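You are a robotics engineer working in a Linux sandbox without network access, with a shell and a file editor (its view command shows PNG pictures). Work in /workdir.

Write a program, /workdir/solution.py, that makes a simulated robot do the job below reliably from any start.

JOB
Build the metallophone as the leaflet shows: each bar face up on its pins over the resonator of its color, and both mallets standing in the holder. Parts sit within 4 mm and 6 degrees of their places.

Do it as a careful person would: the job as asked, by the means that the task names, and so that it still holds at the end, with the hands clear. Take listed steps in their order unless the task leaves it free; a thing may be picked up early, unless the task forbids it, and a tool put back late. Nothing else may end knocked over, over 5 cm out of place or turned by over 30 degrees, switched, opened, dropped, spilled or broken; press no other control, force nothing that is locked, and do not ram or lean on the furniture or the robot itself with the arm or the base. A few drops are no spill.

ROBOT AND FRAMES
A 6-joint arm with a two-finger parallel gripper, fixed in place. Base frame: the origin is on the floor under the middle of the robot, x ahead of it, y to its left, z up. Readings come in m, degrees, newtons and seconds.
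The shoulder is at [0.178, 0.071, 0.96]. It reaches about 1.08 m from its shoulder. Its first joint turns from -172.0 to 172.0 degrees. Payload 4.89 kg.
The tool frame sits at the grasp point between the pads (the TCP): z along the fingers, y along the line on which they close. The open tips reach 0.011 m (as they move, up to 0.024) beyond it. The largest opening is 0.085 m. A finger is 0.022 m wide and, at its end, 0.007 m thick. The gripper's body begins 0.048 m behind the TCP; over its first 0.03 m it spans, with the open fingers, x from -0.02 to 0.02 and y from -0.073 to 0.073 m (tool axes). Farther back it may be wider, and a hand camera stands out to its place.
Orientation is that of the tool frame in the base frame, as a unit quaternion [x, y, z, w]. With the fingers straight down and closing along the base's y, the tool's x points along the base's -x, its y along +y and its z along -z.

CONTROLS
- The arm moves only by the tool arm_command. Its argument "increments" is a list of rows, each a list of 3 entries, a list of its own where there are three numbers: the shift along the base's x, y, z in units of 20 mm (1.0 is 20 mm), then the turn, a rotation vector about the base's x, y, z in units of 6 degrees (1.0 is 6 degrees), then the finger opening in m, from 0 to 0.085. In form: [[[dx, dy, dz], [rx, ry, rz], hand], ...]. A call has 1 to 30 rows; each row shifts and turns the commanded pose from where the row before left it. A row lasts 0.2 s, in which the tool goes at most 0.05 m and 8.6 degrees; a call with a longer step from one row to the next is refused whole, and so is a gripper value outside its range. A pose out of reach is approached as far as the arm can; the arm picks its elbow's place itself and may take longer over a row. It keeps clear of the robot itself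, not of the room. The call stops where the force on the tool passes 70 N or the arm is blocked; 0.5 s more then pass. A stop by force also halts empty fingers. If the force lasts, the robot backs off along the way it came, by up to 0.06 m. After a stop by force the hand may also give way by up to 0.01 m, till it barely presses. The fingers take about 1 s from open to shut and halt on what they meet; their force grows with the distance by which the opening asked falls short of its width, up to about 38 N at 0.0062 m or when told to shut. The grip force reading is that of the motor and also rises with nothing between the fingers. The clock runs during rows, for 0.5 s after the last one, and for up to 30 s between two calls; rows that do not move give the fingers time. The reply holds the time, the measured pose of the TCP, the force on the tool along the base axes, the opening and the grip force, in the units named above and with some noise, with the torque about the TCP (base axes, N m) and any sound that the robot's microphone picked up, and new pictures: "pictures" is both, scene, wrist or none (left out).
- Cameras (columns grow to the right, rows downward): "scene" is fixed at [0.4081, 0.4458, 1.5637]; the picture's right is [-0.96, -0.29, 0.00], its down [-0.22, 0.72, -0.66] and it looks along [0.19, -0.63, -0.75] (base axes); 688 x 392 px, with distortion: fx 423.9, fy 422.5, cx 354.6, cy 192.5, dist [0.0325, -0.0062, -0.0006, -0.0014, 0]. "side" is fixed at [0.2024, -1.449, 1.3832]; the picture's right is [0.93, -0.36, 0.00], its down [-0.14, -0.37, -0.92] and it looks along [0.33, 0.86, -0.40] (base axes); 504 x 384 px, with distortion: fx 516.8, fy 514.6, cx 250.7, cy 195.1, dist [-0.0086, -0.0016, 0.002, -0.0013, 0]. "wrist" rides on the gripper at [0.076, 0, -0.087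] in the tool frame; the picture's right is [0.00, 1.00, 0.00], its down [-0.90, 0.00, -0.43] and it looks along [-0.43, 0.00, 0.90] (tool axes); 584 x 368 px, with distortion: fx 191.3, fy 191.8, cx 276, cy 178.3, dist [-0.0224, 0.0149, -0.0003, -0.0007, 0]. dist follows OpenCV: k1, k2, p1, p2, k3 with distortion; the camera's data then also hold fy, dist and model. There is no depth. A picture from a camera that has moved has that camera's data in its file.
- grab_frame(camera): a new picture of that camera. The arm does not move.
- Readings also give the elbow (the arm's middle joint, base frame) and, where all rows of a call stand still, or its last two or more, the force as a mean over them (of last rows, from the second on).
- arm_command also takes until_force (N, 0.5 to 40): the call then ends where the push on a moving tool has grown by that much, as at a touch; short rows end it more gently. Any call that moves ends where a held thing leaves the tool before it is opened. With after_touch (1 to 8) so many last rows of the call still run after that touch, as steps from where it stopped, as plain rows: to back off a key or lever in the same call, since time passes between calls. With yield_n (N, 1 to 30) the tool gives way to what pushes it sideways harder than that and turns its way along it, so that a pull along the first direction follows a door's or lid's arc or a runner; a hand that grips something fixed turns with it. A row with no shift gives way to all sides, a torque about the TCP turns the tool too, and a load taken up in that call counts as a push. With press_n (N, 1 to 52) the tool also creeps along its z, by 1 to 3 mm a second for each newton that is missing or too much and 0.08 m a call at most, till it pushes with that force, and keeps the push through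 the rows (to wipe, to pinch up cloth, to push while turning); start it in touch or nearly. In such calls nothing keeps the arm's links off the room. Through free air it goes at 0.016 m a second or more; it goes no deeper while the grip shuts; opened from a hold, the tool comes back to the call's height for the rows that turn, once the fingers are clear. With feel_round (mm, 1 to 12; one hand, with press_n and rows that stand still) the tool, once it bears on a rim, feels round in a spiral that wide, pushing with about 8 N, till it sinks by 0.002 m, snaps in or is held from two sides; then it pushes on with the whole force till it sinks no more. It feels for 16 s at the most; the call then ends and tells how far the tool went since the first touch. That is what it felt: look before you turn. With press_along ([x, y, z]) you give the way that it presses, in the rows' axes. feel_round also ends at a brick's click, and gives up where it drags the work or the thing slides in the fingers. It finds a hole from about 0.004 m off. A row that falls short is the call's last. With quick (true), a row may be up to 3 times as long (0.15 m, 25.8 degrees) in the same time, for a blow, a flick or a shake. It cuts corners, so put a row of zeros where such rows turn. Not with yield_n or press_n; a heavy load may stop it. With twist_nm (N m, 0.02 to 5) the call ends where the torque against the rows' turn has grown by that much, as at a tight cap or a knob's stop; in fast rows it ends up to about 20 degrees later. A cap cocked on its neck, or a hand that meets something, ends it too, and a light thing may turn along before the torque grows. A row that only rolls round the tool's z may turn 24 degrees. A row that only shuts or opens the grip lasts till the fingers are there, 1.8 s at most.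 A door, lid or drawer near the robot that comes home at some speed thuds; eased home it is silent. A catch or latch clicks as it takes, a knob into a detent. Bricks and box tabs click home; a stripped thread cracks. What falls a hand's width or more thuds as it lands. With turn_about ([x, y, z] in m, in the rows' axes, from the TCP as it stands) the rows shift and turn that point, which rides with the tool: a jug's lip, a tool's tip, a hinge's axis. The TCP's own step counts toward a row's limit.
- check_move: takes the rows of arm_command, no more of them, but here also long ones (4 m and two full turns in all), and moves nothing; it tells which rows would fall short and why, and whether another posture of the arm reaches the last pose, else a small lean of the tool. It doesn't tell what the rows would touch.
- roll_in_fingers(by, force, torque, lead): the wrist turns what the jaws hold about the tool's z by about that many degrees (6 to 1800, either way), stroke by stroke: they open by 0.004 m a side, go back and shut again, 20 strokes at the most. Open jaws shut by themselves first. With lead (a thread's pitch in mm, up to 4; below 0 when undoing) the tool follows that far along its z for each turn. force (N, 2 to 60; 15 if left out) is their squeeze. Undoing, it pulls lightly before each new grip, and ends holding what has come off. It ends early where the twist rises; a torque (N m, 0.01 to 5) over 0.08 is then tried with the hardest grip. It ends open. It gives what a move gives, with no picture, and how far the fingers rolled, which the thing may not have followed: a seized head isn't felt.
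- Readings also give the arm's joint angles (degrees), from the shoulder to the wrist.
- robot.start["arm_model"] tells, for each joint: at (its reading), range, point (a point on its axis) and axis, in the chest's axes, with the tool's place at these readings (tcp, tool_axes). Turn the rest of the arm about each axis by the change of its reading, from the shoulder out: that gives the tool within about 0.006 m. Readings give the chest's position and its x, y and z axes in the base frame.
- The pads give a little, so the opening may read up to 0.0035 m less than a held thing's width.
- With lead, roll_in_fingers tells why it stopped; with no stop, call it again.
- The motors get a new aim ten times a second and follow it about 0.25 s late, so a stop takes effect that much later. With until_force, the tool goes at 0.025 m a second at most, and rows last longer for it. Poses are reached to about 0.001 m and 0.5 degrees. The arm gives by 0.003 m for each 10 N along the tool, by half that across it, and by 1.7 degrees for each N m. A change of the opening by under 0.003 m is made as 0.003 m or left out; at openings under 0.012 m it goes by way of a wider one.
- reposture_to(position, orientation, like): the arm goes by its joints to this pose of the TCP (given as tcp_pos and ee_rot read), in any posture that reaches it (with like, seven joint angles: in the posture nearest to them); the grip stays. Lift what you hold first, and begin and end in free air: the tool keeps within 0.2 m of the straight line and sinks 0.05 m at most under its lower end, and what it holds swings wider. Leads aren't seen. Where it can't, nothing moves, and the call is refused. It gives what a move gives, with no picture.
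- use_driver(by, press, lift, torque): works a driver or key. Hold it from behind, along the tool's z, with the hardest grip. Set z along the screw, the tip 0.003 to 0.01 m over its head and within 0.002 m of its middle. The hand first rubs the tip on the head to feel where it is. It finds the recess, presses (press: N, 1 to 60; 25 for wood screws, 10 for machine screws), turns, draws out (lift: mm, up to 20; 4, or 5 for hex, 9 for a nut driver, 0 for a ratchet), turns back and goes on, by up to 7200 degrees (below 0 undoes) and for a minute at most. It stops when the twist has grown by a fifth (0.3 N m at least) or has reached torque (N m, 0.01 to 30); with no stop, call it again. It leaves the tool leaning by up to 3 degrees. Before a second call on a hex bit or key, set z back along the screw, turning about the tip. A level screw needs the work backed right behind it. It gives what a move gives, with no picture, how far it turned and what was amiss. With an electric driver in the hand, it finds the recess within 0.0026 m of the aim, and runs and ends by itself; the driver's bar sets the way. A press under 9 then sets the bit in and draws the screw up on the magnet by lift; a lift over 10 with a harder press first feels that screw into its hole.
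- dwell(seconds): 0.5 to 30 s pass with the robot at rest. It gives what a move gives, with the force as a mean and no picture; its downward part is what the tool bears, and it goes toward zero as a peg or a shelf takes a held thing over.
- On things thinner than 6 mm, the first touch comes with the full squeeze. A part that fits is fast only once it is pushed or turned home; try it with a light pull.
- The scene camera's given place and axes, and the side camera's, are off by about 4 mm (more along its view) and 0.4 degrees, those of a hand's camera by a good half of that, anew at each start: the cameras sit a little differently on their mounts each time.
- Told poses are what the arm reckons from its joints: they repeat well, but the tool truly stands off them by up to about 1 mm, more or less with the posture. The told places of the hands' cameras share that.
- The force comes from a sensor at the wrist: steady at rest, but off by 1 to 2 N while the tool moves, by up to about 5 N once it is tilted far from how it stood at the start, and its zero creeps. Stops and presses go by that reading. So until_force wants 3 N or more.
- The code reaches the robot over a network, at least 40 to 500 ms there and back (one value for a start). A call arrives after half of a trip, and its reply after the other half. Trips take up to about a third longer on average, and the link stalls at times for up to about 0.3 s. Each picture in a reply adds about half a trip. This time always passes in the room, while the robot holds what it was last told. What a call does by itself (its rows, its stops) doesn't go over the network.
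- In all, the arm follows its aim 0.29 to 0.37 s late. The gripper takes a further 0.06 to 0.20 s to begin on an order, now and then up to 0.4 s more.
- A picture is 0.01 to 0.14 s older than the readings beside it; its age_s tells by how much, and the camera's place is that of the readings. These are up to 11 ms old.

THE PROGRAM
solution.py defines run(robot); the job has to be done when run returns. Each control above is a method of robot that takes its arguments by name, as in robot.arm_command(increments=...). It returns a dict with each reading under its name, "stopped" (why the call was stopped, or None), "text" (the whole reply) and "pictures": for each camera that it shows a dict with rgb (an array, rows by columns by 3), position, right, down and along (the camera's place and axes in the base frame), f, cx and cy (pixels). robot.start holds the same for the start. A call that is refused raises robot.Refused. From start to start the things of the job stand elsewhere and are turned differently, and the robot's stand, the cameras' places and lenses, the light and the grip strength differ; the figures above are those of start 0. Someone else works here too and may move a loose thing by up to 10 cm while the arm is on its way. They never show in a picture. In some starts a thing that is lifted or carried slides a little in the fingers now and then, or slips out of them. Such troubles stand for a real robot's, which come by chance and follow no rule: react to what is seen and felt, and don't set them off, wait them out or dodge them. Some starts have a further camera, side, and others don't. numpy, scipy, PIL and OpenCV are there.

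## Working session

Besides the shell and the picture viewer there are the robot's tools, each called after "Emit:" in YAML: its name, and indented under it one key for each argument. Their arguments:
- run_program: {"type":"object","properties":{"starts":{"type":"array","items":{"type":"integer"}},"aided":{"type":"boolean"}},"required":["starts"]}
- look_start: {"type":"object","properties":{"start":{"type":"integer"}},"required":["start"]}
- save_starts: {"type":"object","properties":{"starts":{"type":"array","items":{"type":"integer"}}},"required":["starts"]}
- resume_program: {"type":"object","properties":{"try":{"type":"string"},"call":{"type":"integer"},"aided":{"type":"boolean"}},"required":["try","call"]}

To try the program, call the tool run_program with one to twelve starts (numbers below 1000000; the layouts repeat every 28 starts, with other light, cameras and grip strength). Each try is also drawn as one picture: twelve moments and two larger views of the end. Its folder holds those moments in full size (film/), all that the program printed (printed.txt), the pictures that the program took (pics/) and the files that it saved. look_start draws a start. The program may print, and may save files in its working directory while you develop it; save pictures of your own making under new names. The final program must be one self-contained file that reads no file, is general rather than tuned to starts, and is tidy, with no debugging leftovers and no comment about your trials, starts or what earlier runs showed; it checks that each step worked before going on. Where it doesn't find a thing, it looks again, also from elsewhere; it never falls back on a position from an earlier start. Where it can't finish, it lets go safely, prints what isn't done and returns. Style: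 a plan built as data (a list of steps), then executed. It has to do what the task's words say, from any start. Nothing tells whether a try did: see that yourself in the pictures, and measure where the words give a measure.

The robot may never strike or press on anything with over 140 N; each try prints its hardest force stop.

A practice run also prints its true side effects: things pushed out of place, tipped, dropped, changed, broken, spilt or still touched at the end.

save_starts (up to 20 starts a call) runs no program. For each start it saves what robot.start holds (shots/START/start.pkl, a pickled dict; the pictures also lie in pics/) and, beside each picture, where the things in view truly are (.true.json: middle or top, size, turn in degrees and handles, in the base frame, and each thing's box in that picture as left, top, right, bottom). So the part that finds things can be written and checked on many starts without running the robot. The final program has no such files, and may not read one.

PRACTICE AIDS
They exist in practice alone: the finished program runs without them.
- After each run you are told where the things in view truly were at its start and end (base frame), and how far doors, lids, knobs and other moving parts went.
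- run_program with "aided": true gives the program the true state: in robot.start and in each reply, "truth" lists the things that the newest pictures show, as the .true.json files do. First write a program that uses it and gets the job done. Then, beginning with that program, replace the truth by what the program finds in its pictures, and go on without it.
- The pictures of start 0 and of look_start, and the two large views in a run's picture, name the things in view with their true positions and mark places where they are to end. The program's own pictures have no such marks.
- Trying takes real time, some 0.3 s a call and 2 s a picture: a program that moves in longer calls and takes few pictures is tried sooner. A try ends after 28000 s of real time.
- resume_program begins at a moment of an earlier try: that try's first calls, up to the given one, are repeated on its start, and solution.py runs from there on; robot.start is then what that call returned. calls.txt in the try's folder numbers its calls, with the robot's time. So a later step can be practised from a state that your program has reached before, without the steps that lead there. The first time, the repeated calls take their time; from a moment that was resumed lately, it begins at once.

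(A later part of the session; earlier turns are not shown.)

View /workdir/runs/002_start1/pics/000_scene.png

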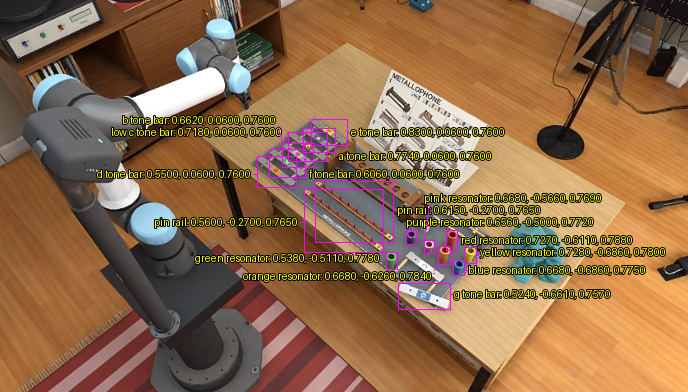

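```bash
cd /workdir; mkdir -p v; cat > up.py <<'E'
import sys,cv2
# up.py in out scale [x0 y0 x1 y1]
im=cv2.imread(sys.argv[1]); s=float(sys.argv[3])
if len(sys.argv)>4:
    x0,y0,x1,y1=map(int,sys.argv[4:8]); im=im[y0:y1,x0:x1]
cv2.imwrite(sys.argv[2],cv2.resize(im,None,fx=s,fy=s,interpolation=cv2.INTER_CUBIC))
E
python3 up.py shots/0/pics/000_scene.png v/a.png 4 110 20 450 380
python3 up.py shots/0/pics/000_side.png v/b.png 4 160 90 460 340
python3 up.py shots/1/pics/000_scene.png v/c.png 4 230 50 560 330
python3 - <<'E'
import json,pickle
for s in range(14):
    d={}
    for c in ['scene','wrist','side']:
        for t in json.load(open(f'shots/{s}/pics/000_{c}.true.json'))['things']:
            d[(t['name'],tuple(t['centre']))]=t
    st=pickle.load(open(f'shots/{s}/start.pkl','rb'))
    print('---',s,st['tcp_pos'],st['chest position'],{k:(list(v['position']),v['rgb'].shape,v['f']) for k,v in st['pictures'].items()})
    for k,t in sorted(d.items()): print('   ',t['name'],t['centre'],t['size'],t['yaw'],t['tilt'])
E
```

```text
--- 0 [0.4597, -0.4048, 1.0403] [-0.0, -0.0, 0.9602] {'scene': ([np.float64(0.4081), np.float64(0.4458), np.float64(1.5637)], (392, 688, 3), 423.9), 'wrist': ([np.float64(0.3845), np.float64(-0.4033), np.float64(1.1266)], (368, 584, 3), 191.3), 'side': ([np.float64(0.2024), np.float64(-1.449), np.float64(1.3832)], (384, 504, 3), 516.8)}
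    a tone bar [0.763, 0.073, 0.76] [0.153, 0.026, 0.008] -87.0 0
    b tone bar [0.662, 0.06, 0.76] [0.145, 0.026, 0.008] -90.0 0
    blue resonator [0.656, -0.685, 0.775] [0.032, 0.032, 0.052] -157.0 0
    d tone bar [0.55, 0.06, 0.76] [0.188, 0.026, 0.008] -90.0 0
    e tone bar [0.83, 0.06, 0.76] [0.177, 0.026, 0.008] -90.0 0
    f tone bar [0.606, 0.06, 0.76] [0.172, 0.026, 0.008] -90.0 0
    g tone bar [0.55, -0.6, 0.76] [0.163, 0.026, 0.008] -90.0 0
    green resonator [0.668, -0.506, 0.778] [0.032, 0.032, 0.058] -90.0 0
    low c tone bar [0.718, 0.06, 0.76] [0.199, 0.026, 0.008] -90.0 0
    orange resonator [0.668, -0.626, 0.784] [0.032, 0.032, 0.07] -90.0 0
    pin rail [0.56, -0.27, 0.765] [0.364, 0.016, 0.033] -90.0 0
    pin rail [0.615, -0.27, 0.765] [0.364, 0.016, 0.033] -90.0 0
    pink resonator [0.668, -0.566, 0.769] [0.032, 0.032, 0.04] -90.0 0
    purple resonator [0.739, -0.633, 0.772] [0.032, 0.032, 0.046] -125.0 0
    red resonator [0.728, -0.566, 0.788] [0.032, 0.032, 0.079] -90.0 0
    yellow resonator [0.728, -0.686, 0.78] [0.032, 0.032, 0.062] -90.0 0
--- 1 [0.5295, 0.1835, 1.0475] [0.0001, 0.0, 0.9602] {'scene': ([np.float64(-0.1872), np.float64(-1.0146), np.float64(2.2817)], (392, 688, 3), 529.7), 'wrist': ([np.float64(0.454), np.float64(0.1848), np.float64(1.1344)], (368, 584, 3), 191.3), 'side': ([np.float64(-0.3031), np.float64(-1.1248), np.float64(1.3939)], (384, 504, 3), 516.8)}
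    a tone bar [0.774, 0.06, 0.76] [0.153, 0.026, 0.008] -90.0 0
    b tone bar [0.662, 0.06, 0.76] [0.145, 0.026, 0.008] -90.0 0
    blue resonator [0.668, -0.686, 0.775] [0.032, 0.032, 0.052] -90.0 0
    d tone bar [0.55, 0.06, 0.76] [0.188, 0.026, 0.008] -90.0 0
    e tone bar [0.83, 0.06, 0.76] [0.177, 0.026, 0.008] -90.0 0
    f tone bar [0.606, 0.06, 0.76] [0.172, 0.026, 0.008] -90.0 0
    g tone bar [0.524, -0.661, 0.757] [0.163, 0.026, 0.008] -73.0 30
    green resonator [0.538, -0.511, 0.778] [0.032, 0.032, 0.058] 86.0 0
    low c tone bar [0.718, 0.06, 0.76] [0.199, 0.026, 0.008] -90.0 0
    orange resonator [0.668, -0.626, 0.784] [0.032, 0.032, 0.07] -90.0 0
    pin rail [0.56, -0.27, 0.765] [0.364, 0.016, 0.033] -90.0 0
    pin rail [0.615, -0.27, 0.765] [0.364, 0.016, 0.033] -90.0 0
    pink resonator [0.668, -0.566, 0.769] [0.032, 0.032, 0.04] -90.0 0
    purple resonator [0.656, -0.5, 0.772] [0.032, 0.032, 0.046] -86.0 0
    red resonator [0.727, -0.611, 0.788] [0.032, 0.032, 0.079] 0.0 0
    yellow resonator [0.728, -0.686, 0.78] [0.032, 0.032, 0.062] -90.0 0
--- 2 [0.406, -0.1977, 1.0847] [-0.0, 0.0001, 0.9601] {'scene': ([np.float64(0.2584), np.float64(0.6276), np.float64(1.9133)], (392, 688, 3), 529.7), 'wrist': ([np.float64(0.3291), np.float64(-0.1971), np.float64(1.1712)], (368, 584, 3), 191.3), 'side': ([np.float64(0.4521), np.float64(0.7106), np.float64(1.2747)], (384, 504, 3), 433.3)}
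    a tone bar [0.824, 0.16, 0.76] [0.153, 0.026, 0.008] -90.0 0
    b tone bar [0.712, 0.16, 0.76] [0.145, 0.026, 0.008] -90.0 0
    blue resonator [0.718, -0.586, 0.775] [0.032, 0.032, 0.052] -90.0 0
    d tone bar [0.6, 0.16, 0.76] [0.188, 0.026, 0.008] -90.0 0
    e tone bar [0.88, 0.16, 0.76] [0.177, 0.026, 0.008] -90.0 0
    f tone bar [0.656, 0.16, 0.76] [0.172, 0.026, 0.008] -90.0 0
    g tone bar [0.579, -0.464, 0.758] [0.163, 0.026, 0.008] -90.0 4
    green resonator [0.718, -0.406, 0.778] [0.032, 0.032, 0.058] -90.0 0
    low c tone bar [0.768, 0.16, 0.76] [0.199, 0.026, 0.008] -90.0 0
    orange resonator [0.577, -0.59, 0.784] [0.032, 0.032, 0.07] -15.0 0
    pin rail [0.61, -0.17, 0.765] [0.364, 0.016, 0.033] -90.0 0
    pin rail [0.665, -0.17, 0.765] [0.364, 0.016, 0.033] -90.0 0
    pink resonator [0.66, -0.394, 0.769] [0.032, 0.032, 0.04] 173.0 0
    purple resonator [0.778, -0.526, 0.772] [0.032, 0.032, 0.046] -90.0 0
    red resonator [0.778, -0.466, 0.788] [0.032, 0.032, 0.079] -90.0 0
    yellow resonator [0.766, -0.596, 0.78] [0.032, 0.032, 0.062] 99.0 0
--- 3 [0.583, 0.0057, 1.0336] [-0.0, -0.0001, 0.96] {'scene': ([np.float64(0.3279), np.float64(-0.8855), np.float64(1.4198)], (392, 688, 3), 459.0), 'wrist': ([np.float64(0.5061), np.float64(0.0068), np.float64(1.1201)], (368, 584, 3), 191.3), 'side': ([np.float64(-0.1905), np.float64(0.7183), np.float64(1.4489)], (384, 504, 3), 516.8)}
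    a tone bar [0.874, 0.21, 0.76] [0.153, 0.026, 0.008] -90.0 0
    b tone bar [0.762, 0.21, 0.76] [0.145, 0.026, 0.008] -90.0 0
    blue resonator [0.768, -0.536, 0.775] [0.032, 0.032, 0.052] -90.0 0
    d tone bar [0.65, 0.21, 0.76] [0.188, 0.026, 0.008] -90.0 0
    e tone bar [0.93, 0.21, 0.76] [0.177, 0.026, 0.008] -90.0 0
    f tone bar [0.706, 0.21, 0.76] [0.172, 0.026, 0.008] -90.0 0
    g tone bar [0.65, -0.45, 0.76] [0.163, 0.026, 0.008] -90.0 0
    green resonator [0.768, -0.356, 0.778] [0.032, 0.032, 0.058] -90.0 0
    low c tone bar [0.818, 0.21, 0.76] [0.199, 0.026, 0.008] -90.0 0
    orange resonator [0.768, -0.476, 0.784] [0.032, 0.032, 0.07] -90.0 0
    pin rail [0.66, -0.12, 0.765] [0.364, 0.016, 0.033] -90.0 0
    pin rail [0.715, -0.12, 0.765] [0.364, 0.016, 0.033] -90.0 0
    pink resonator [0.768, -0.416, 0.769] [0.032, 0.032, 0.04] -90.0 0
    purple resonator [0.828, -0.476, 0.772] [0.032, 0.032, 0.046] -90.0 0
    red resonator [0.828, -0.416, 0.788] [0.032, 0.032, 0.079] -90.0 0
    yellow resonator [0.828, -0.536, 0.78] [0.032, 0.032, 0.062] -90.0 0
--- 4 [0.5602, 0.0053, 1.0419] [0.0001, 0.0001, 0.9601] {'scene': ([np.float64(0.3118), np.float64(-0.7749), np.float64(1.7186)], (392, 688, 3), 398.4), 'wrist': ([np.float64(0.4853), np.float64(0.0061), np.float64(1.1286)], (368, 584, 3), 191.3), 'side': ([np.float64(0.2682), np.float64(-1.459), np.float64(1.4104)], (384, 504, 3), 516.8)}
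    a tone bar [0.774, 0.06, 0.76] [0.153, 0.026, 0.008] -90.0 0
    b tone bar [0.662, 0.06, 0.76] [0.145, 0.026, 0.008] -90.0 0
    blue resonator [0.661, -0.696, 0.775] [0.032, 0.032, 0.052] -4.0 0
    d tone bar [0.55, 0.06, 0.76] [0.188, 0.026, 0.008] -90.0 0
    e tone bar [0.83, 0.06, 0.76] [0.177, 0.026, 0.008] -90.0 0
    f tone bar [0.606, 0.06, 0.76] [0.172, 0.026, 0.008] -90.0 0
    g tone bar [0.55, -0.6, 0.76] [0.163, 0.026, 0.008] -90.0 0
    green resonator [0.609, -0.497, 0.778] [0.032, 0.032, 0.058] -174.0 0
    low c tone bar [0.718, 0.06, 0.76] [0.199, 0.026, 0.008] -90.0 0
    orange resonator [0.668, -0.626, 0.784] [0.032, 0.032, 0.07] -90.0 0
    pin rail [0.56, -0.27, 0.765] [0.364, 0.016, 0.033] -90.0 0
    pin rail [0.615, -0.27, 0.765] [0.364, 0.016, 0.033] -90.0 0
    pink resonator [0.886, -0.412, 0.761] [0.032, 0.032, 0.04] 68.0 56
    purple resonator [0.728, -0.626, 0.772] [0.032, 0.032, 0.046] -90.0 0
    red resonator [0.719, -0.561, 0.788] [0.032, 0.032, 0.079] -70.0 0
    yellow resonator [0.728, -0.686, 0.78] [0.032, 0.032, 0.062] -90.0 0
--- 5 [0.4213, 0.3141, 1.108] [0.0001, -0.0, 0.9599] {'scene': ([np.float64(0.4795), np.float64(-0.7136), np.float64(1.6577)], (392, 688, 3), 392.5), 'wrist': ([np.float64(0.3455), np.float64(0.313), np.float64(1.1945)], (368, 584, 3), 191.3), 'side': ([np.float64(-0.115), np.float64(-1.0366), np.float64(1.4292)], (384, 504, 3), 516.8)}
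    a tone bar [0.824, 0.26, 0.76] [0.153, 0.026, 0.008] -90.0 0
    b tone bar [0.712, 0.26, 0.76] [0.145, 0.026, 0.008] -90.0 0
    blue resonator [0.718, -0.486, 0.775] [0.032, 0.032, 0.052] -90.0 0
    d tone bar [0.6, 0.26, 0.76] [0.188, 0.026, 0.008] -90.0 0
    e tone bar [0.88, 0.26, 0.76] [0.177, 0.026, 0.008] -90.0 0
    f tone bar [0.656, 0.26, 0.76] [0.172, 0.026, 0.008] -90.0 0
    g tone bar [0.6, -0.4, 0.76] [0.163, 0.026, 0.008] -90.0 0
    green resonator [0.571, -0.255, 0.778] [0.032, 0.032, 0.058] 86.0 0
    low c tone bar [0.768, 0.26, 0.76] [0.199, 0.026, 0.008] -90.0 0
    orange resonator [0.718, -0.426, 0.784] [0.032, 0.032, 0.07] -90.0 0
    pin rail [0.61, -0.07, 0.765] [0.364, 0.016, 0.033] -90.0 0
    pin rail [0.665, -0.07, 0.765] [0.364, 0.016, 0.033] -90.0 0
    pink resonator [0.718, -0.366, 0.769] [0.032, 0.032, 0.04] -90.0 0
    purple resonator [0.778, -0.426, 0.772] [0.032, 0.032, 0.046] -90.0 0
    red resonator [0.778, -0.366, 0.788] [0.032, 0.032, 0.079] -90.0 0
    yellow resonator [0.778, -0.486, 0.78] [0.032, 0.032, 0.062] -90.0 0
--- 6 [0.5856, -0.2435, 1.0197] [-0.0, 0.0002, 0.9599] {'scene': ([np.float64(0.4186), np.float64(0.382), np.float64(1.741)], (392, 688, 3), 438.8), 'wrist': ([np.float64(0.5093), np.float64(-0.2425), np.float64(1.1063)], (368, 584, 3), 191.3), 'side': ([np.float64(0.2589), np.float64(-1.0053), np.float64(1.2654)], (384, 504, 3), 457.5)}
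    a tone bar [0.824, 0.21, 0.76] [0.153, 0.026, 0.008] -90.0 0
    b tone bar [0.712, 0.21, 0.76] [0.145, 0.026, 0.008] -90.0 0
    blue resonator [0.718, -0.536, 0.775] [0.032, 0.032, 0.052] -90.0 0
    d tone bar [0.6, 0.21, 0.76] [0.188, 0.026, 0.008] -90.0 0
    e tone bar [0.88, 0.21, 0.76] [0.177, 0.026, 0.008] -90.0 0
    f tone bar [0.656, 0.21, 0.76] [0.172, 0.026, 0.008] -90.0 0
    g tone bar [0.607, -0.539, 0.756] [0.163, 0.026, 0.008] 99.0 9
    green resonator [0.718, -0.356, 0.778] [0.032, 0.032, 0.058] -90.0 0
    low c tone bar [0.768, 0.21, 0.76] [0.199, 0.026, 0.008] -90.0 0
    orange resonator [0.718, -0.476, 0.784] [0.032, 0.032, 0.07] -90.0 0
    pin rail [0.592, -0.126, 0.765] [0.364, 0.016, 0.033] -90.0 0
    pin rail [0.665, -0.12, 0.765] [0.364, 0.016, 0.033] -90.0 0
    pink resonator [0.586, -0.354, 0.769] [0.032, 0.032, 0.04] -42.0 0
    purple resonator [0.778, -0.476, 0.772] [0.032, 0.032, 0.046] -90.0 0
    red resonator [0.778, -0.416, 0.788] [0.032, 0.032, 0.079] -90.0 0
    yellow resonator [0.778, -0.536, 0.78] [0.032, 0.032, 0.062] -90.0 0
--- 7 [0.4293, 0.3277, 1.0843] [-0.0001, 0.0, 0.9601] {'scene': ([np.float64(0.3549), np.float64(-0.6862), np.float64(1.7157)], (392, 688, 3), 390.7), 'wrist': ([np.float64(0.353), np.float64(0.3274), np.float64(1.1711)], (368, 584, 3), 191.3), 'side': ([np.float64(0.028), np.float64(0.5805), np.float64(1.1498)], (384, 504, 3), 516.8)}
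    a tone bar [0.874, 0.21, 0.76] [0.153, 0.026, 0.008] -90.0 0
    b tone bar [0.762, 0.21, 0.76] [0.145, 0.026, 0.008] -90.0 0
    blue resonator [0.768, -0.536, 0.775] [0.032, 0.032, 0.052] -90.0 0
    d tone bar [0.65, 0.21, 0.76] [0.188, 0.026, 0.008] -90.0 0
    e tone bar [0.93, 0.21, 0.76] [0.177, 0.026, 0.008] -90.0 0
    f tone bar [0.706, 0.21, 0.76] [0.172, 0.026, 0.008] -90.0 0
    g tone bar [0.638, -0.523, 0.759] [0.163, 0.026, 0.008] 83.0 9
    green resonator [0.768, -0.356, 0.778] [0.032, 0.032, 0.058] -90.0 0
    low c tone bar [0.818, 0.21, 0.76] [0.199, 0.026, 0.008] -90.0 0
    orange resonator [0.831, -0.414, 0.784] [0.032, 0.032, 0.07] 80.0 0
    pin rail [0.66, -0.12, 0.765] [0.364, 0.016, 0.033] -90.0 0
    pin rail [0.715, -0.12, 0.765] [0.364, 0.016, 0.033] -90.0 0
    pink resonator [0.768, -0.416, 0.769] [0.032, 0.032, 0.04] -90.0 0
    purple resonator [0.828, -0.476, 0.772] [0.032, 0.032, 0.046] -90.0 0
    red resonator [0.654, -0.334, 0.788] [0.032, 0.032, 0.079] 169.0 0
    yellow resonator [0.828, -0.536, 0.78] [0.032, 0.032, 0.062] -90.0 0
--- 8 [0.4365, 0.306, 1.0612] [0.0002, 0.0, 0.9601] {'scene': ([np.float64(0.1535), np.float64(-0.8915), np.float64(2.0091)], (392, 688, 3), 526.9), 'wrist': ([np.float64(0.3625), np.float64(0.3064), np.float64(1.1479)], (368, 584, 3), 191.3), 'side': ([np.float64(-0.3032), np.float64(0.6834), np.float64(1.4373)], (384, 504, 3), 516.8)}
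    a tone bar [0.774, 0.11, 0.76] [0.153, 0.026, 0.008] -90.0 0
    b tone bar [0.662, 0.11, 0.76] [0.145, 0.026, 0.008] -90.0 0
    blue resonator [0.672, -0.522, 0.775] [0.032, 0.032, 0.052] 117.0 0
    d tone bar [0.55, 0.11, 0.76] [0.188, 0.026, 0.008] -90.0 0
    e tone bar [0.83, 0.11, 0.76] [0.177, 0.026, 0.008] -90.0 0
    f tone bar [0.606, 0.11, 0.76] [0.172, 0.026, 0.008] -90.0 0
    g tone bar [0.536, -0.604, 0.76] [0.163, 0.026, 0.008] 102.0 5
    green resonator [0.593, -0.436, 0.778] [0.032, 0.032, 0.058] -98.0 0
    low c tone bar [0.718, 0.11, 0.76] [0.199, 0.026, 0.008] -90.0 0
    orange resonator [0.668, -0.576, 0.784] [0.032, 0.032, 0.07] -90.0 0
    pin rail [0.56, -0.22, 0.765] [0.364, 0.016, 0.033] -90.0 0
    pin rail [0.615, -0.22, 0.765] [0.364, 0.016, 0.033] -90.0 0
    pink resonator [0.676, -0.467, 0.769] [0.032, 0.032, 0.04] 153.0 0
    purple resonator [0.728, -0.576, 0.772] [0.032, 0.032, 0.046] -90.0 0
    red resonator [0.728, -0.516, 0.788] [0.032, 0.032, 0.079] -90.0 0
    yellow resonator [0.728, -0.636, 0.78] [0.032, 0.032, 0.062] -90.0 0
--- 9 [0.5859, 0.0918, 1.0215] [-0.0002, 0.0, 0.96] {'scene': ([np.float64(0.4615), np.float64(-0.885), np.float64(1.4995)], (392, 688, 3), 420.1), 'wrist': ([np.float64(0.5112), np.float64(0.0922), np.float64(1.108)], (368, 584, 3), 191.3), 'side': ([np.float64(-0.3275), np.float64(-1.3726), np.float64(1.533)], (384, 504, 3), 516.8)}
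    a tone bar [0.874, 0.21, 0.76] [0.153, 0.026, 0.008] -90.0 0
    b tone bar [0.762, 0.21, 0.76] [0.145, 0.026, 0.008] -90.0 0
    blue resonator [0.768, -0.536, 0.775] [0.032, 0.032, 0.052] -90.0 0
    d tone bar [0.65, 0.21, 0.76] [0.188, 0.026, 0.008] -90.0 0
    e tone bar [0.93, 0.21, 0.76] [0.177, 0.026, 0.008] -90.0 0
    f tone bar [0.706, 0.21, 0.76] [0.172, 0.026, 0.008] -90.0 0
    g tone bar [0.666, -0.402, 0.759] [0.163, 0.026, 0.008] 90.0 4
    green resonator [0.768, -0.356, 0.778] [0.032, 0.032, 0.058] -90.0 0
    low c tone bar [0.818, 0.21, 0.76] [0.199, 0.026, 0.008] -90.0 0
    orange resonator [0.768, -0.476, 0.784] [0.032, 0.032, 0.07] -90.0 0
    pin rail [0.66, -0.12, 0.765] [0.364, 0.016, 0.033] -90.0 0
    pin rail [0.715, -0.12, 0.765] [0.364, 0.016, 0.033] -90.0 0
    pink resonator [0.71, -0.549, 0.769] [0.032, 0.032, 0.04] -89.0 0
    purple resonator [0.828, -0.476, 0.772] [0.032, 0.032, 0.046] -90.0 0
    red resonator [0.957, -0.17, 0.788] [0.032, 0.032, 0.079] 92.0 0
    yellow resonator [0.828, -0.536, 0.78] [0.032, 0.032, 0.062] -90.0 0
--- 10 [0.4428, 0.2651, 1.0861] [0.0001, -0.0001, 0.9601] {'scene': ([np.float64(0.5349), np.float64(0.5128), np.float64(1.6793)], (392, 688, 3), 446.6), 'wrist': ([np.float64(0.3661), np.float64(0.2663), np.float64(1.1723)], (368, 584, 3), 191.3), 'side': ([np.float64(0.328), np.float64(-0.9437), np.float64(1.3428)], (384, 504, 3), 458.0)}
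    a tone bar [0.874, 0.21, 0.76] [0.153, 0.026, 0.008] -90.0 0
    b tone bar [0.762, 0.21, 0.76] [0.145, 0.026, 0.008] -90.0 0
    blue resonator [0.768, -0.536, 0.775] [0.032, 0.032, 0.052] -90.0 0
    d tone bar [0.65, 0.21, 0.76] [0.188, 0.026, 0.008] -90.0 0
    e tone bar [0.93, 0.21, 0.76] [0.177, 0.026, 0.008] -90.0 0
    f tone bar [0.706, 0.21, 0.76] [0.172, 0.026, 0.008] -90.0 0
    g tone bar [0.65, -0.45, 0.76] [0.163, 0.026, 0.008] -90.0 0
    green resonator [0.838, -0.355, 0.778] [0.032, 0.032, 0.058] 117.0 0
    low c tone bar [0.818, 0.21, 0.76] [0.199, 0.026, 0.008] -90.0 0
    orange resonator [0.768, -0.476, 0.784] [0.032, 0.032, 0.07] -90.0 0
    pin rail [0.616, -0.12, 0.765] [0.364, 0.016, 0.033] -82.0 15
    pin rail [0.715, -0.12, 0.765] [0.364, 0.016, 0.033] -90.0 0
    pink resonator [0.663, -0.335, 0.769] [0.032, 0.032, 0.04] -5.0 0
    purple resonator [0.828, -0.476, 0.772] [0.032, 0.032, 0.046] -90.0 0
    red resonator [0.822, -0.429, 0.788] [0.032, 0.032, 0.079] 95.0 0
    yellow resonator [0.828, -0.536, 0.78] [0.032, 0.032, 0.062] -90.0 0
--- 11 [0.4142, 0.2057, 1.1197] [0.0001, -0.0002, 0.96] {'scene': ([np.float64(0.3594), np.float64(-0.7215), np.float64(1.653)], (392, 688, 3), 419.6), 'wrist': ([np.float64(0.3393), np.float64(0.206), np.float64(1.2061)], (368, 584, 3), 191.3), 'side': ([np.float64(0.1314), np.float64(0.6021), np.float64(1.3179)], (384, 504, 3), 480.3)}
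    a tone bar [0.874, 0.21, 0.76] [0.153, 0.026, 0.008] -90.0 0
    b tone bar [0.762, 0.21, 0.76] [0.145, 0.026, 0.008] -90.0 0
    blue resonator [0.768, -0.536, 0.775] [0.032, 0.032, 0.052] -90.0 0
    d tone bar [0.65, 0.21, 0.76] [0.188, 0.026, 0.008] -90.0 0
    e tone bar [0.93, 0.21, 0.76] [0.177, 0.026, 0.008] -90.0 0
    f tone bar [0.706, 0.21, 0.76] [0.172, 0.026, 0.008] -90.0 0
    g tone bar [0.65, -0.45, 0.76] [0.163, 0.026, 0.008] -90.0 0
    green resonator [0.696, -0.334, 0.778] [0.032, 0.032, 0.058] -176.0 0
    low c tone bar [0.818, 0.21, 0.76] [0.199, 0.026, 0.008] -90.0 0
    orange resonator [0.768, -0.476, 0.784] [0.032, 0.032, 0.07] -90.0 0
    pin rail [0.606, -0.125, 0.756] [0.364, 0.016, 0.033] 90.0 0
    pin rail [0.715, -0.12, 0.765] [0.364, 0.016, 0.033] -90.0 0
    pink resonator [0.768, -0.416, 0.769] [0.032, 0.032, 0.04] -90.0 0
    purple resonator [0.828, -0.476, 0.772] [0.032, 0.032, 0.046] -90.0 0
    red resonator [0.828, -0.416, 0.788] [0.032, 0.032, 0.079] -90.0 0
    yellow resonator [0.828, -0.536, 0.78] [0.032, 0.032, 0.062] -90.0 0
--- 12 [0.457, -0.4054, 1.0998] [-0.0001, 0.0001, 0.9599] {'scene': ([np.float64(0.3586), np.float64(0.5893), np.float64(1.5171)], (392, 688, 3), 434.3), 'wrist': ([np.float64(0.3822), np.float64(-0.4056), np.float64(1.1864)], (368, 584, 3), 191.3), 'side': ([np.float64(0.5316), np.float64(-0.9989), np.float64(1.3307)], (384, 504, 3), 447.3)}
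    a tone bar [0.874, 0.21, 0.76] [0.153, 0.026, 0.008] -90.0 0
    b tone bar [0.762, 0.21, 0.76] [0.145, 0.026, 0.008] -90.0 0
    blue resonator [0.768, -0.536, 0.775] [0.032, 0.032, 0.052] -90.0 0
    d tone bar [0.65, 0.21, 0.76] [0.188, 0.026, 0.008] -90.0 0
    e tone bar [0.93, 0.21, 0.76] [0.177, 0.026, 0.008] -90.0 0
    f tone bar [0.706, 0.21, 0.76] [0.172, 0.026, 0.008] -90.0 0
    g tone bar [0.65, -0.45, 0.76] [0.163, 0.026, 0.008] -90.0 0
    green resonator [0.768, -0.356, 0.778] [0.032, 0.032, 0.058] -90.0 0
    low c tone bar [0.818, 0.21, 0.76] [0.199, 0.026, 0.008] -90.0 0
    orange resonator [0.757, -0.474, 0.784] [0.032, 0.032, 0.07] -1.0 0
    pin rail [0.66, -0.12, 0.765] [0.364, 0.016, 0.033] -90.0 0
    pin rail [0.715, -0.12, 0.765] [0.364, 0.016, 0.033] -90.0 0
    pink resonator [0.768, -0.416, 0.769] [0.032, 0.032, 0.04] -90.0 0
    purple resonator [0.828, -0.476, 0.772] [0.032, 0.032, 0.046] -90.0 0
    red resonator [0.828, -0.416, 0.788] [0.032, 0.032, 0.079] -90.0 0
    yellow resonator [0.828, -0.536, 0.78] [0.032, 0.032, 0.062] -90.0 0
--- 13 [0.518, 0.0378, 1.0828] [-0.0001, 0.0001, 0.9599] {'scene': ([np.float64(0.2957), np.float64(-0.7057), np.float64(1.6488)], (392, 688, 3), 428.6), 'wrist': ([np.float64(0.4433), np.float64(0.0386), np.float64(1.1694)], (368, 584, 3), 191.3), 'side': ([np.float64(0.0112), np.float64(-0.8421), np.float64(1.0849)], (384, 504, 3), 400.3)}
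    a tone bar [0.874, 0.16, 0.76] [0.153, 0.026, 0.008] -90.0 0
    b tone bar [0.762, 0.16, 0.76] [0.145, 0.026, 0.008] -90.0 0
    blue resonator [0.768, -0.586, 0.775] [0.032, 0.032, 0.052] -90.0 0
    d tone bar [0.65, 0.16, 0.76] [0.188, 0.026, 0.008] -90.0 0
    e tone bar [0.93, 0.16, 0.76] [0.177, 0.026, 0.008] -90.0 0
    f tone bar [0.706, 0.16, 0.76] [0.172, 0.026, 0.008] -90.0 0
    g tone bar [0.65, -0.5, 0.76] [0.163, 0.026, 0.008] -90.0 0
    green resonator [0.768, -0.406, 0.778] [0.032, 0.032, 0.058] -90.0 0
    low c tone bar [0.818, 0.16, 0.76] [0.199, 0.026, 0.008] -90.0 0
    orange resonator [0.768, -0.526, 0.784] [0.032, 0.032, 0.07] -90.0 0
    pin rail [0.66, -0.17, 0.765] [0.364, 0.016, 0.033] -90.0 0
    pin rail [0.715, -0.17, 0.765] [0.364, 0.016, 0.033] -90.0 0
    pink resonator [0.768, -0.466, 0.769] [0.032, 0.032, 0.04] -90.0 0
    purple resonator [0.828, -0.526, 0.772] [0.032, 0.032, 0.046] -90.0 0
    red resonator [0.828, -0.466, 0.788] [0.032, 0.032, 0.079] -90.0 0
    yellow resonator [0.828, -0.586, 0.78] [0.032, 0.032, 0.062] -90.0 0
```

View /workdir/v/a.png

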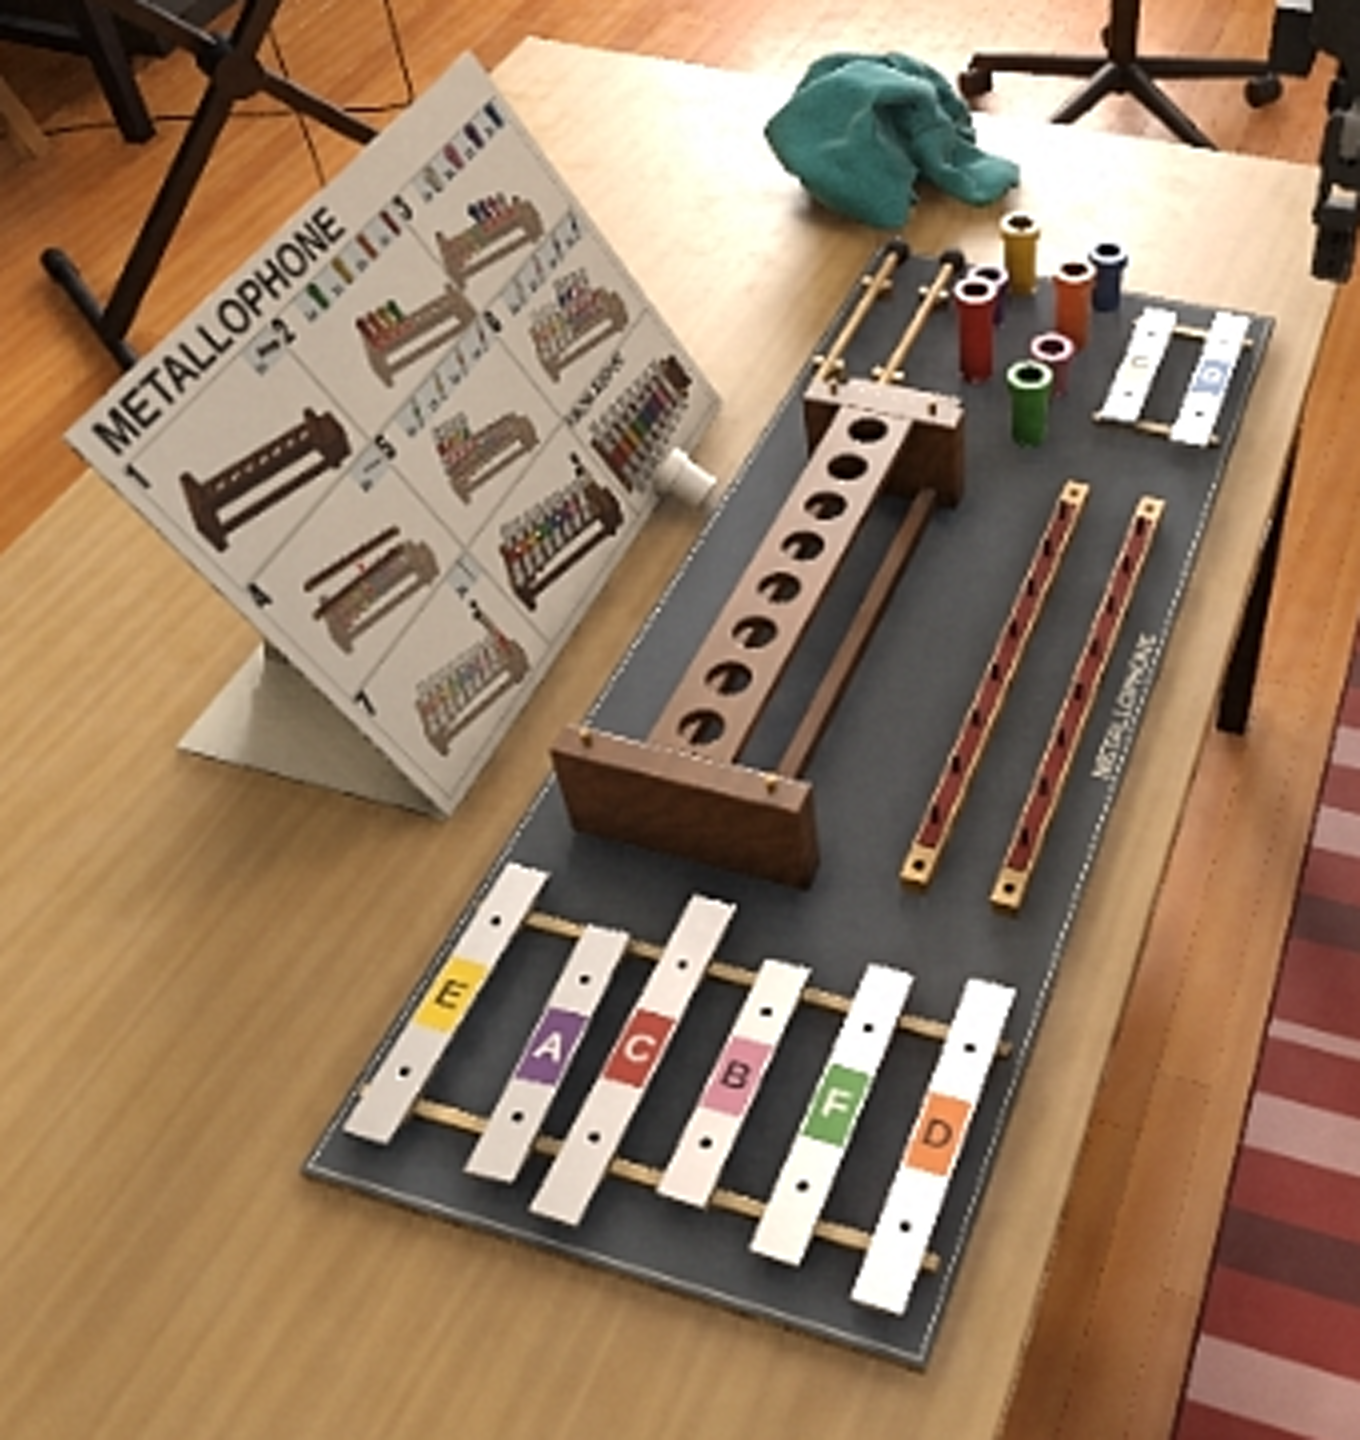

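View /workdir/v/b.png

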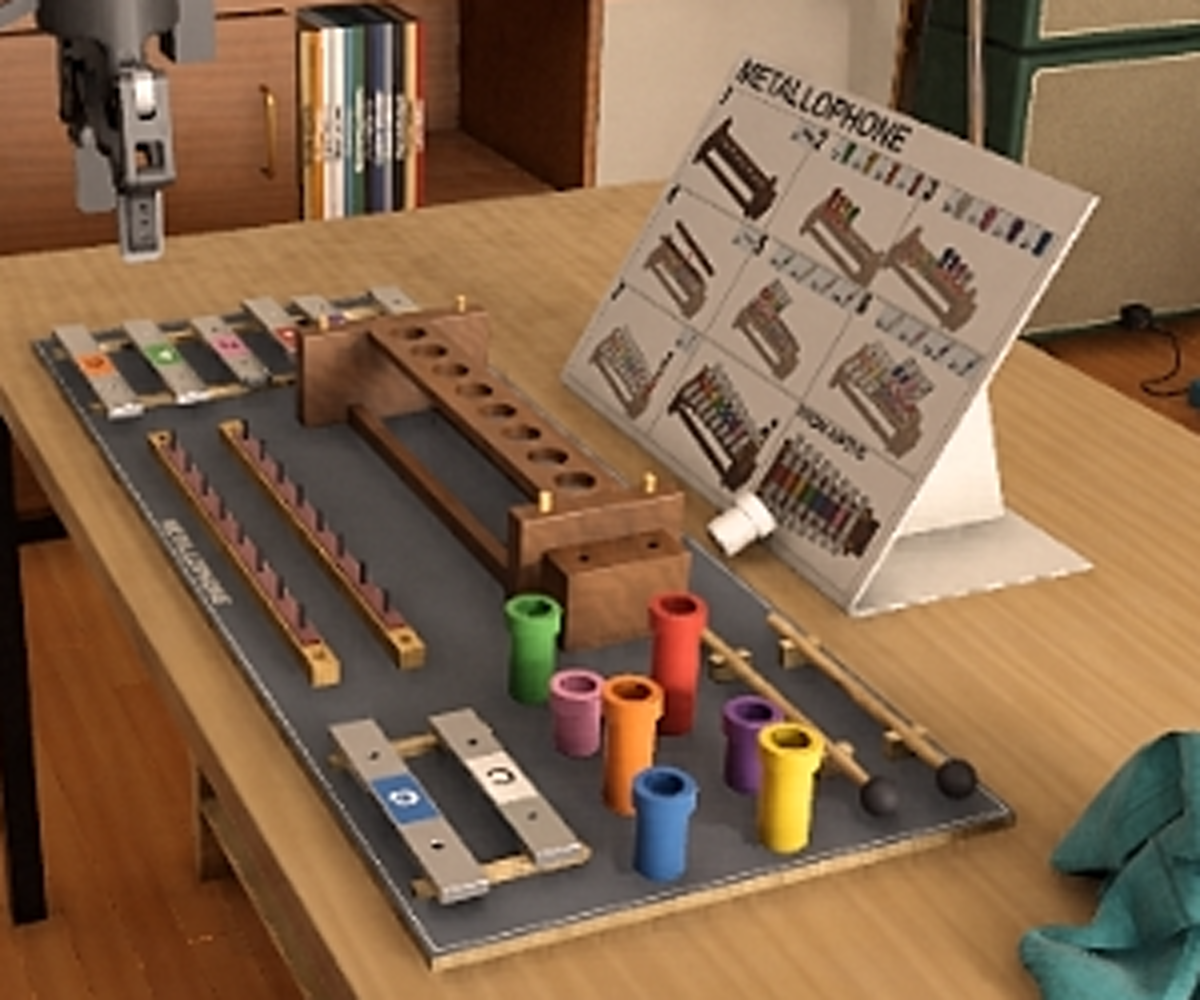

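View /workdir/v/c.png

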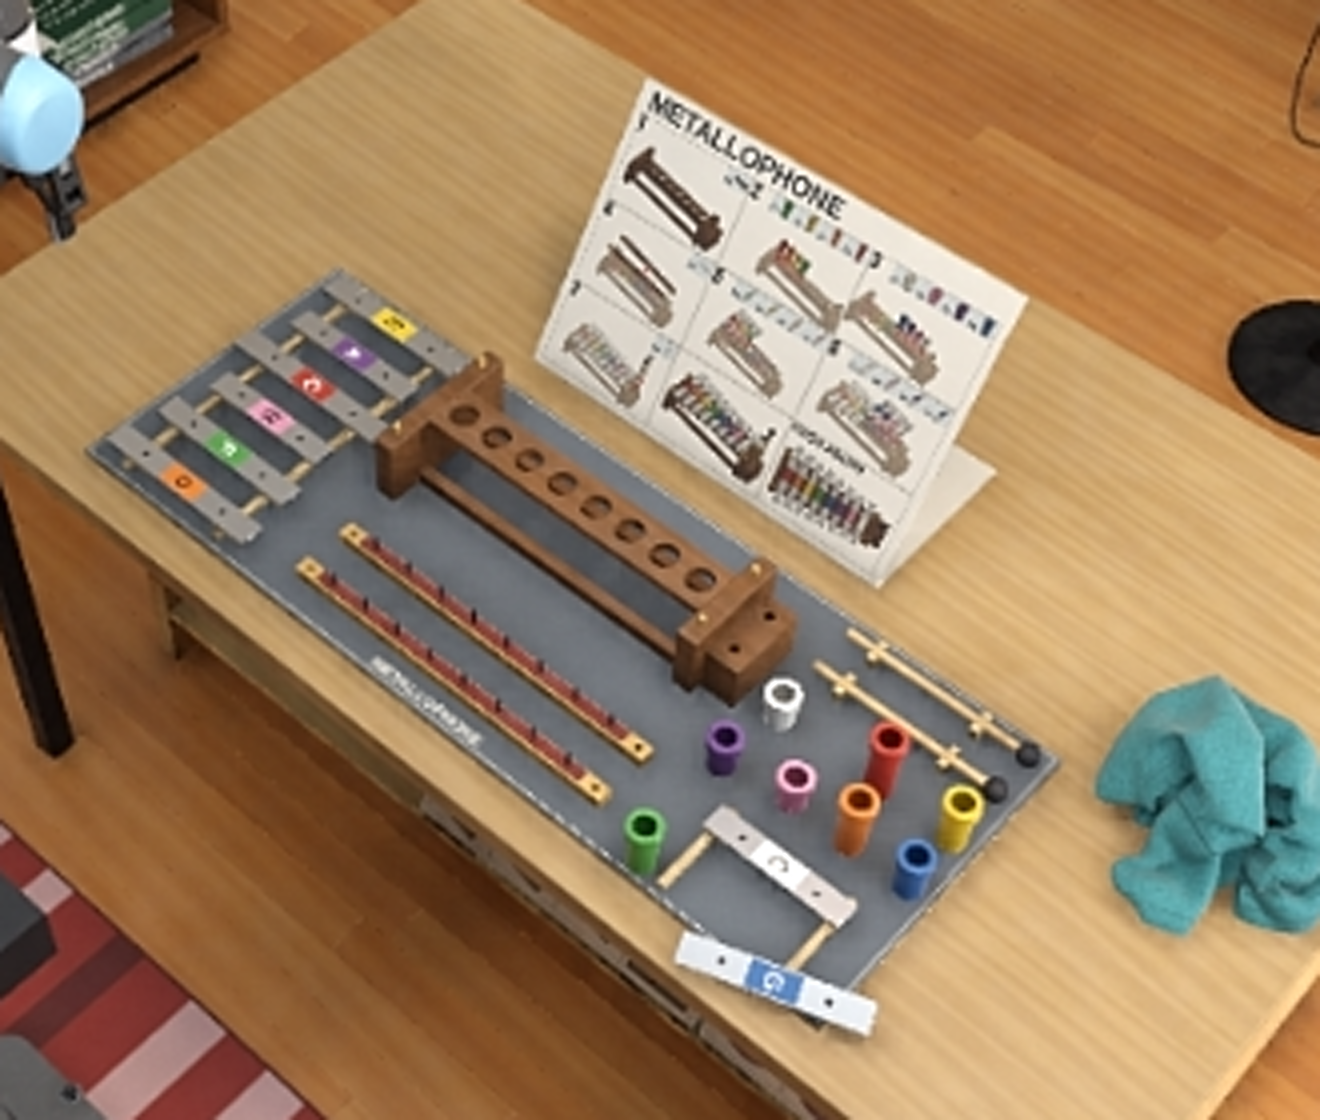

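Emit:
save_starts:
  starts: [14,15,16,17,18,19,20,21,22,23,24,25,26,27,28,29,30,31,32,33]

```text
shots/14: start.pkl, pics/000_scene.true.json, pics/000_wrist.true.json, pics/000_side.true.json
shots/15: start.pkl, pics/000_scene.true.json, pics/000_wrist.true.json, pics/000_side.true.json
shots/16: start.pkl, pics/000_scene.true.json, pics/000_wrist.true.json, pics/000_side.true.json
shots/17: start.pkl, pics/000_scene.true.json, pics/000_wrist.true.json, pics/000_side.true.json
shots/18: start.pkl, pics/000_scene.true.json, pics/000_wrist.true.json, pics/000_side.true.json
shots/19: start.pkl, pics/000_scene.true.json, pics/000_wrist.true.json, pics/000_side.true.json
shots/20: start.pkl, pics/000_scene.true.json, pics/000_wrist.true.json, pics/000_side.true.json
shots/21: start.pkl, pics/000_scene.true.json, pics/000_wrist.true.json, pics/000_side.true.json
shots/22: start.pkl, pics/000_scene.true.json, pics/000_wrist.true.json, pics/000_side.true.json
shots/23: start.pkl, pics/000_scene.true.json, pics/000_wrist.true.json, pics/000_side.true.json
shots/24: start.pkl, pics/000_scene.true.json, pics/000_wrist.true.json, pics/000_side.true.json
shots/25: start.pkl, pics/000_scene.true.json, pics/000_wrist.true.json, pics/000_side.true.json
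shots/26: start.pkl, pics/000_scene.true.json, pics/000_wrist.true.json, pics/000_side.true.json
shots/27: start.pkl, pics/000_scene.true.json, pics/000_wrist.true.json, pics/000_side.true.json
shots/28: start.pkl, pics/000_scene.true.json, pics/000_wrist.true.json, pics/000_side.true.json
shots/29: start.pkl, pics/000_scene.true.json, pics/000_wrist.true.json, pics/000_side.true.json
shots/30: start.pkl, pics/000_scene.true.json, pics/000_wrist.true.json, pics/000_side.true.json
shots/31: start.pkl, pics/000_scene.true.json, pics/000_wrist.true.json, pics/000_side.true.json
shots/32: start.pkl, pics/000_scene.true.json, pics/000_wrist.true.json, pics/000_side.true.json
shots/33: start.pkl, pics/000_scene.true.json, pics/000_wrist.true.json, pics/000_side.true.json
```

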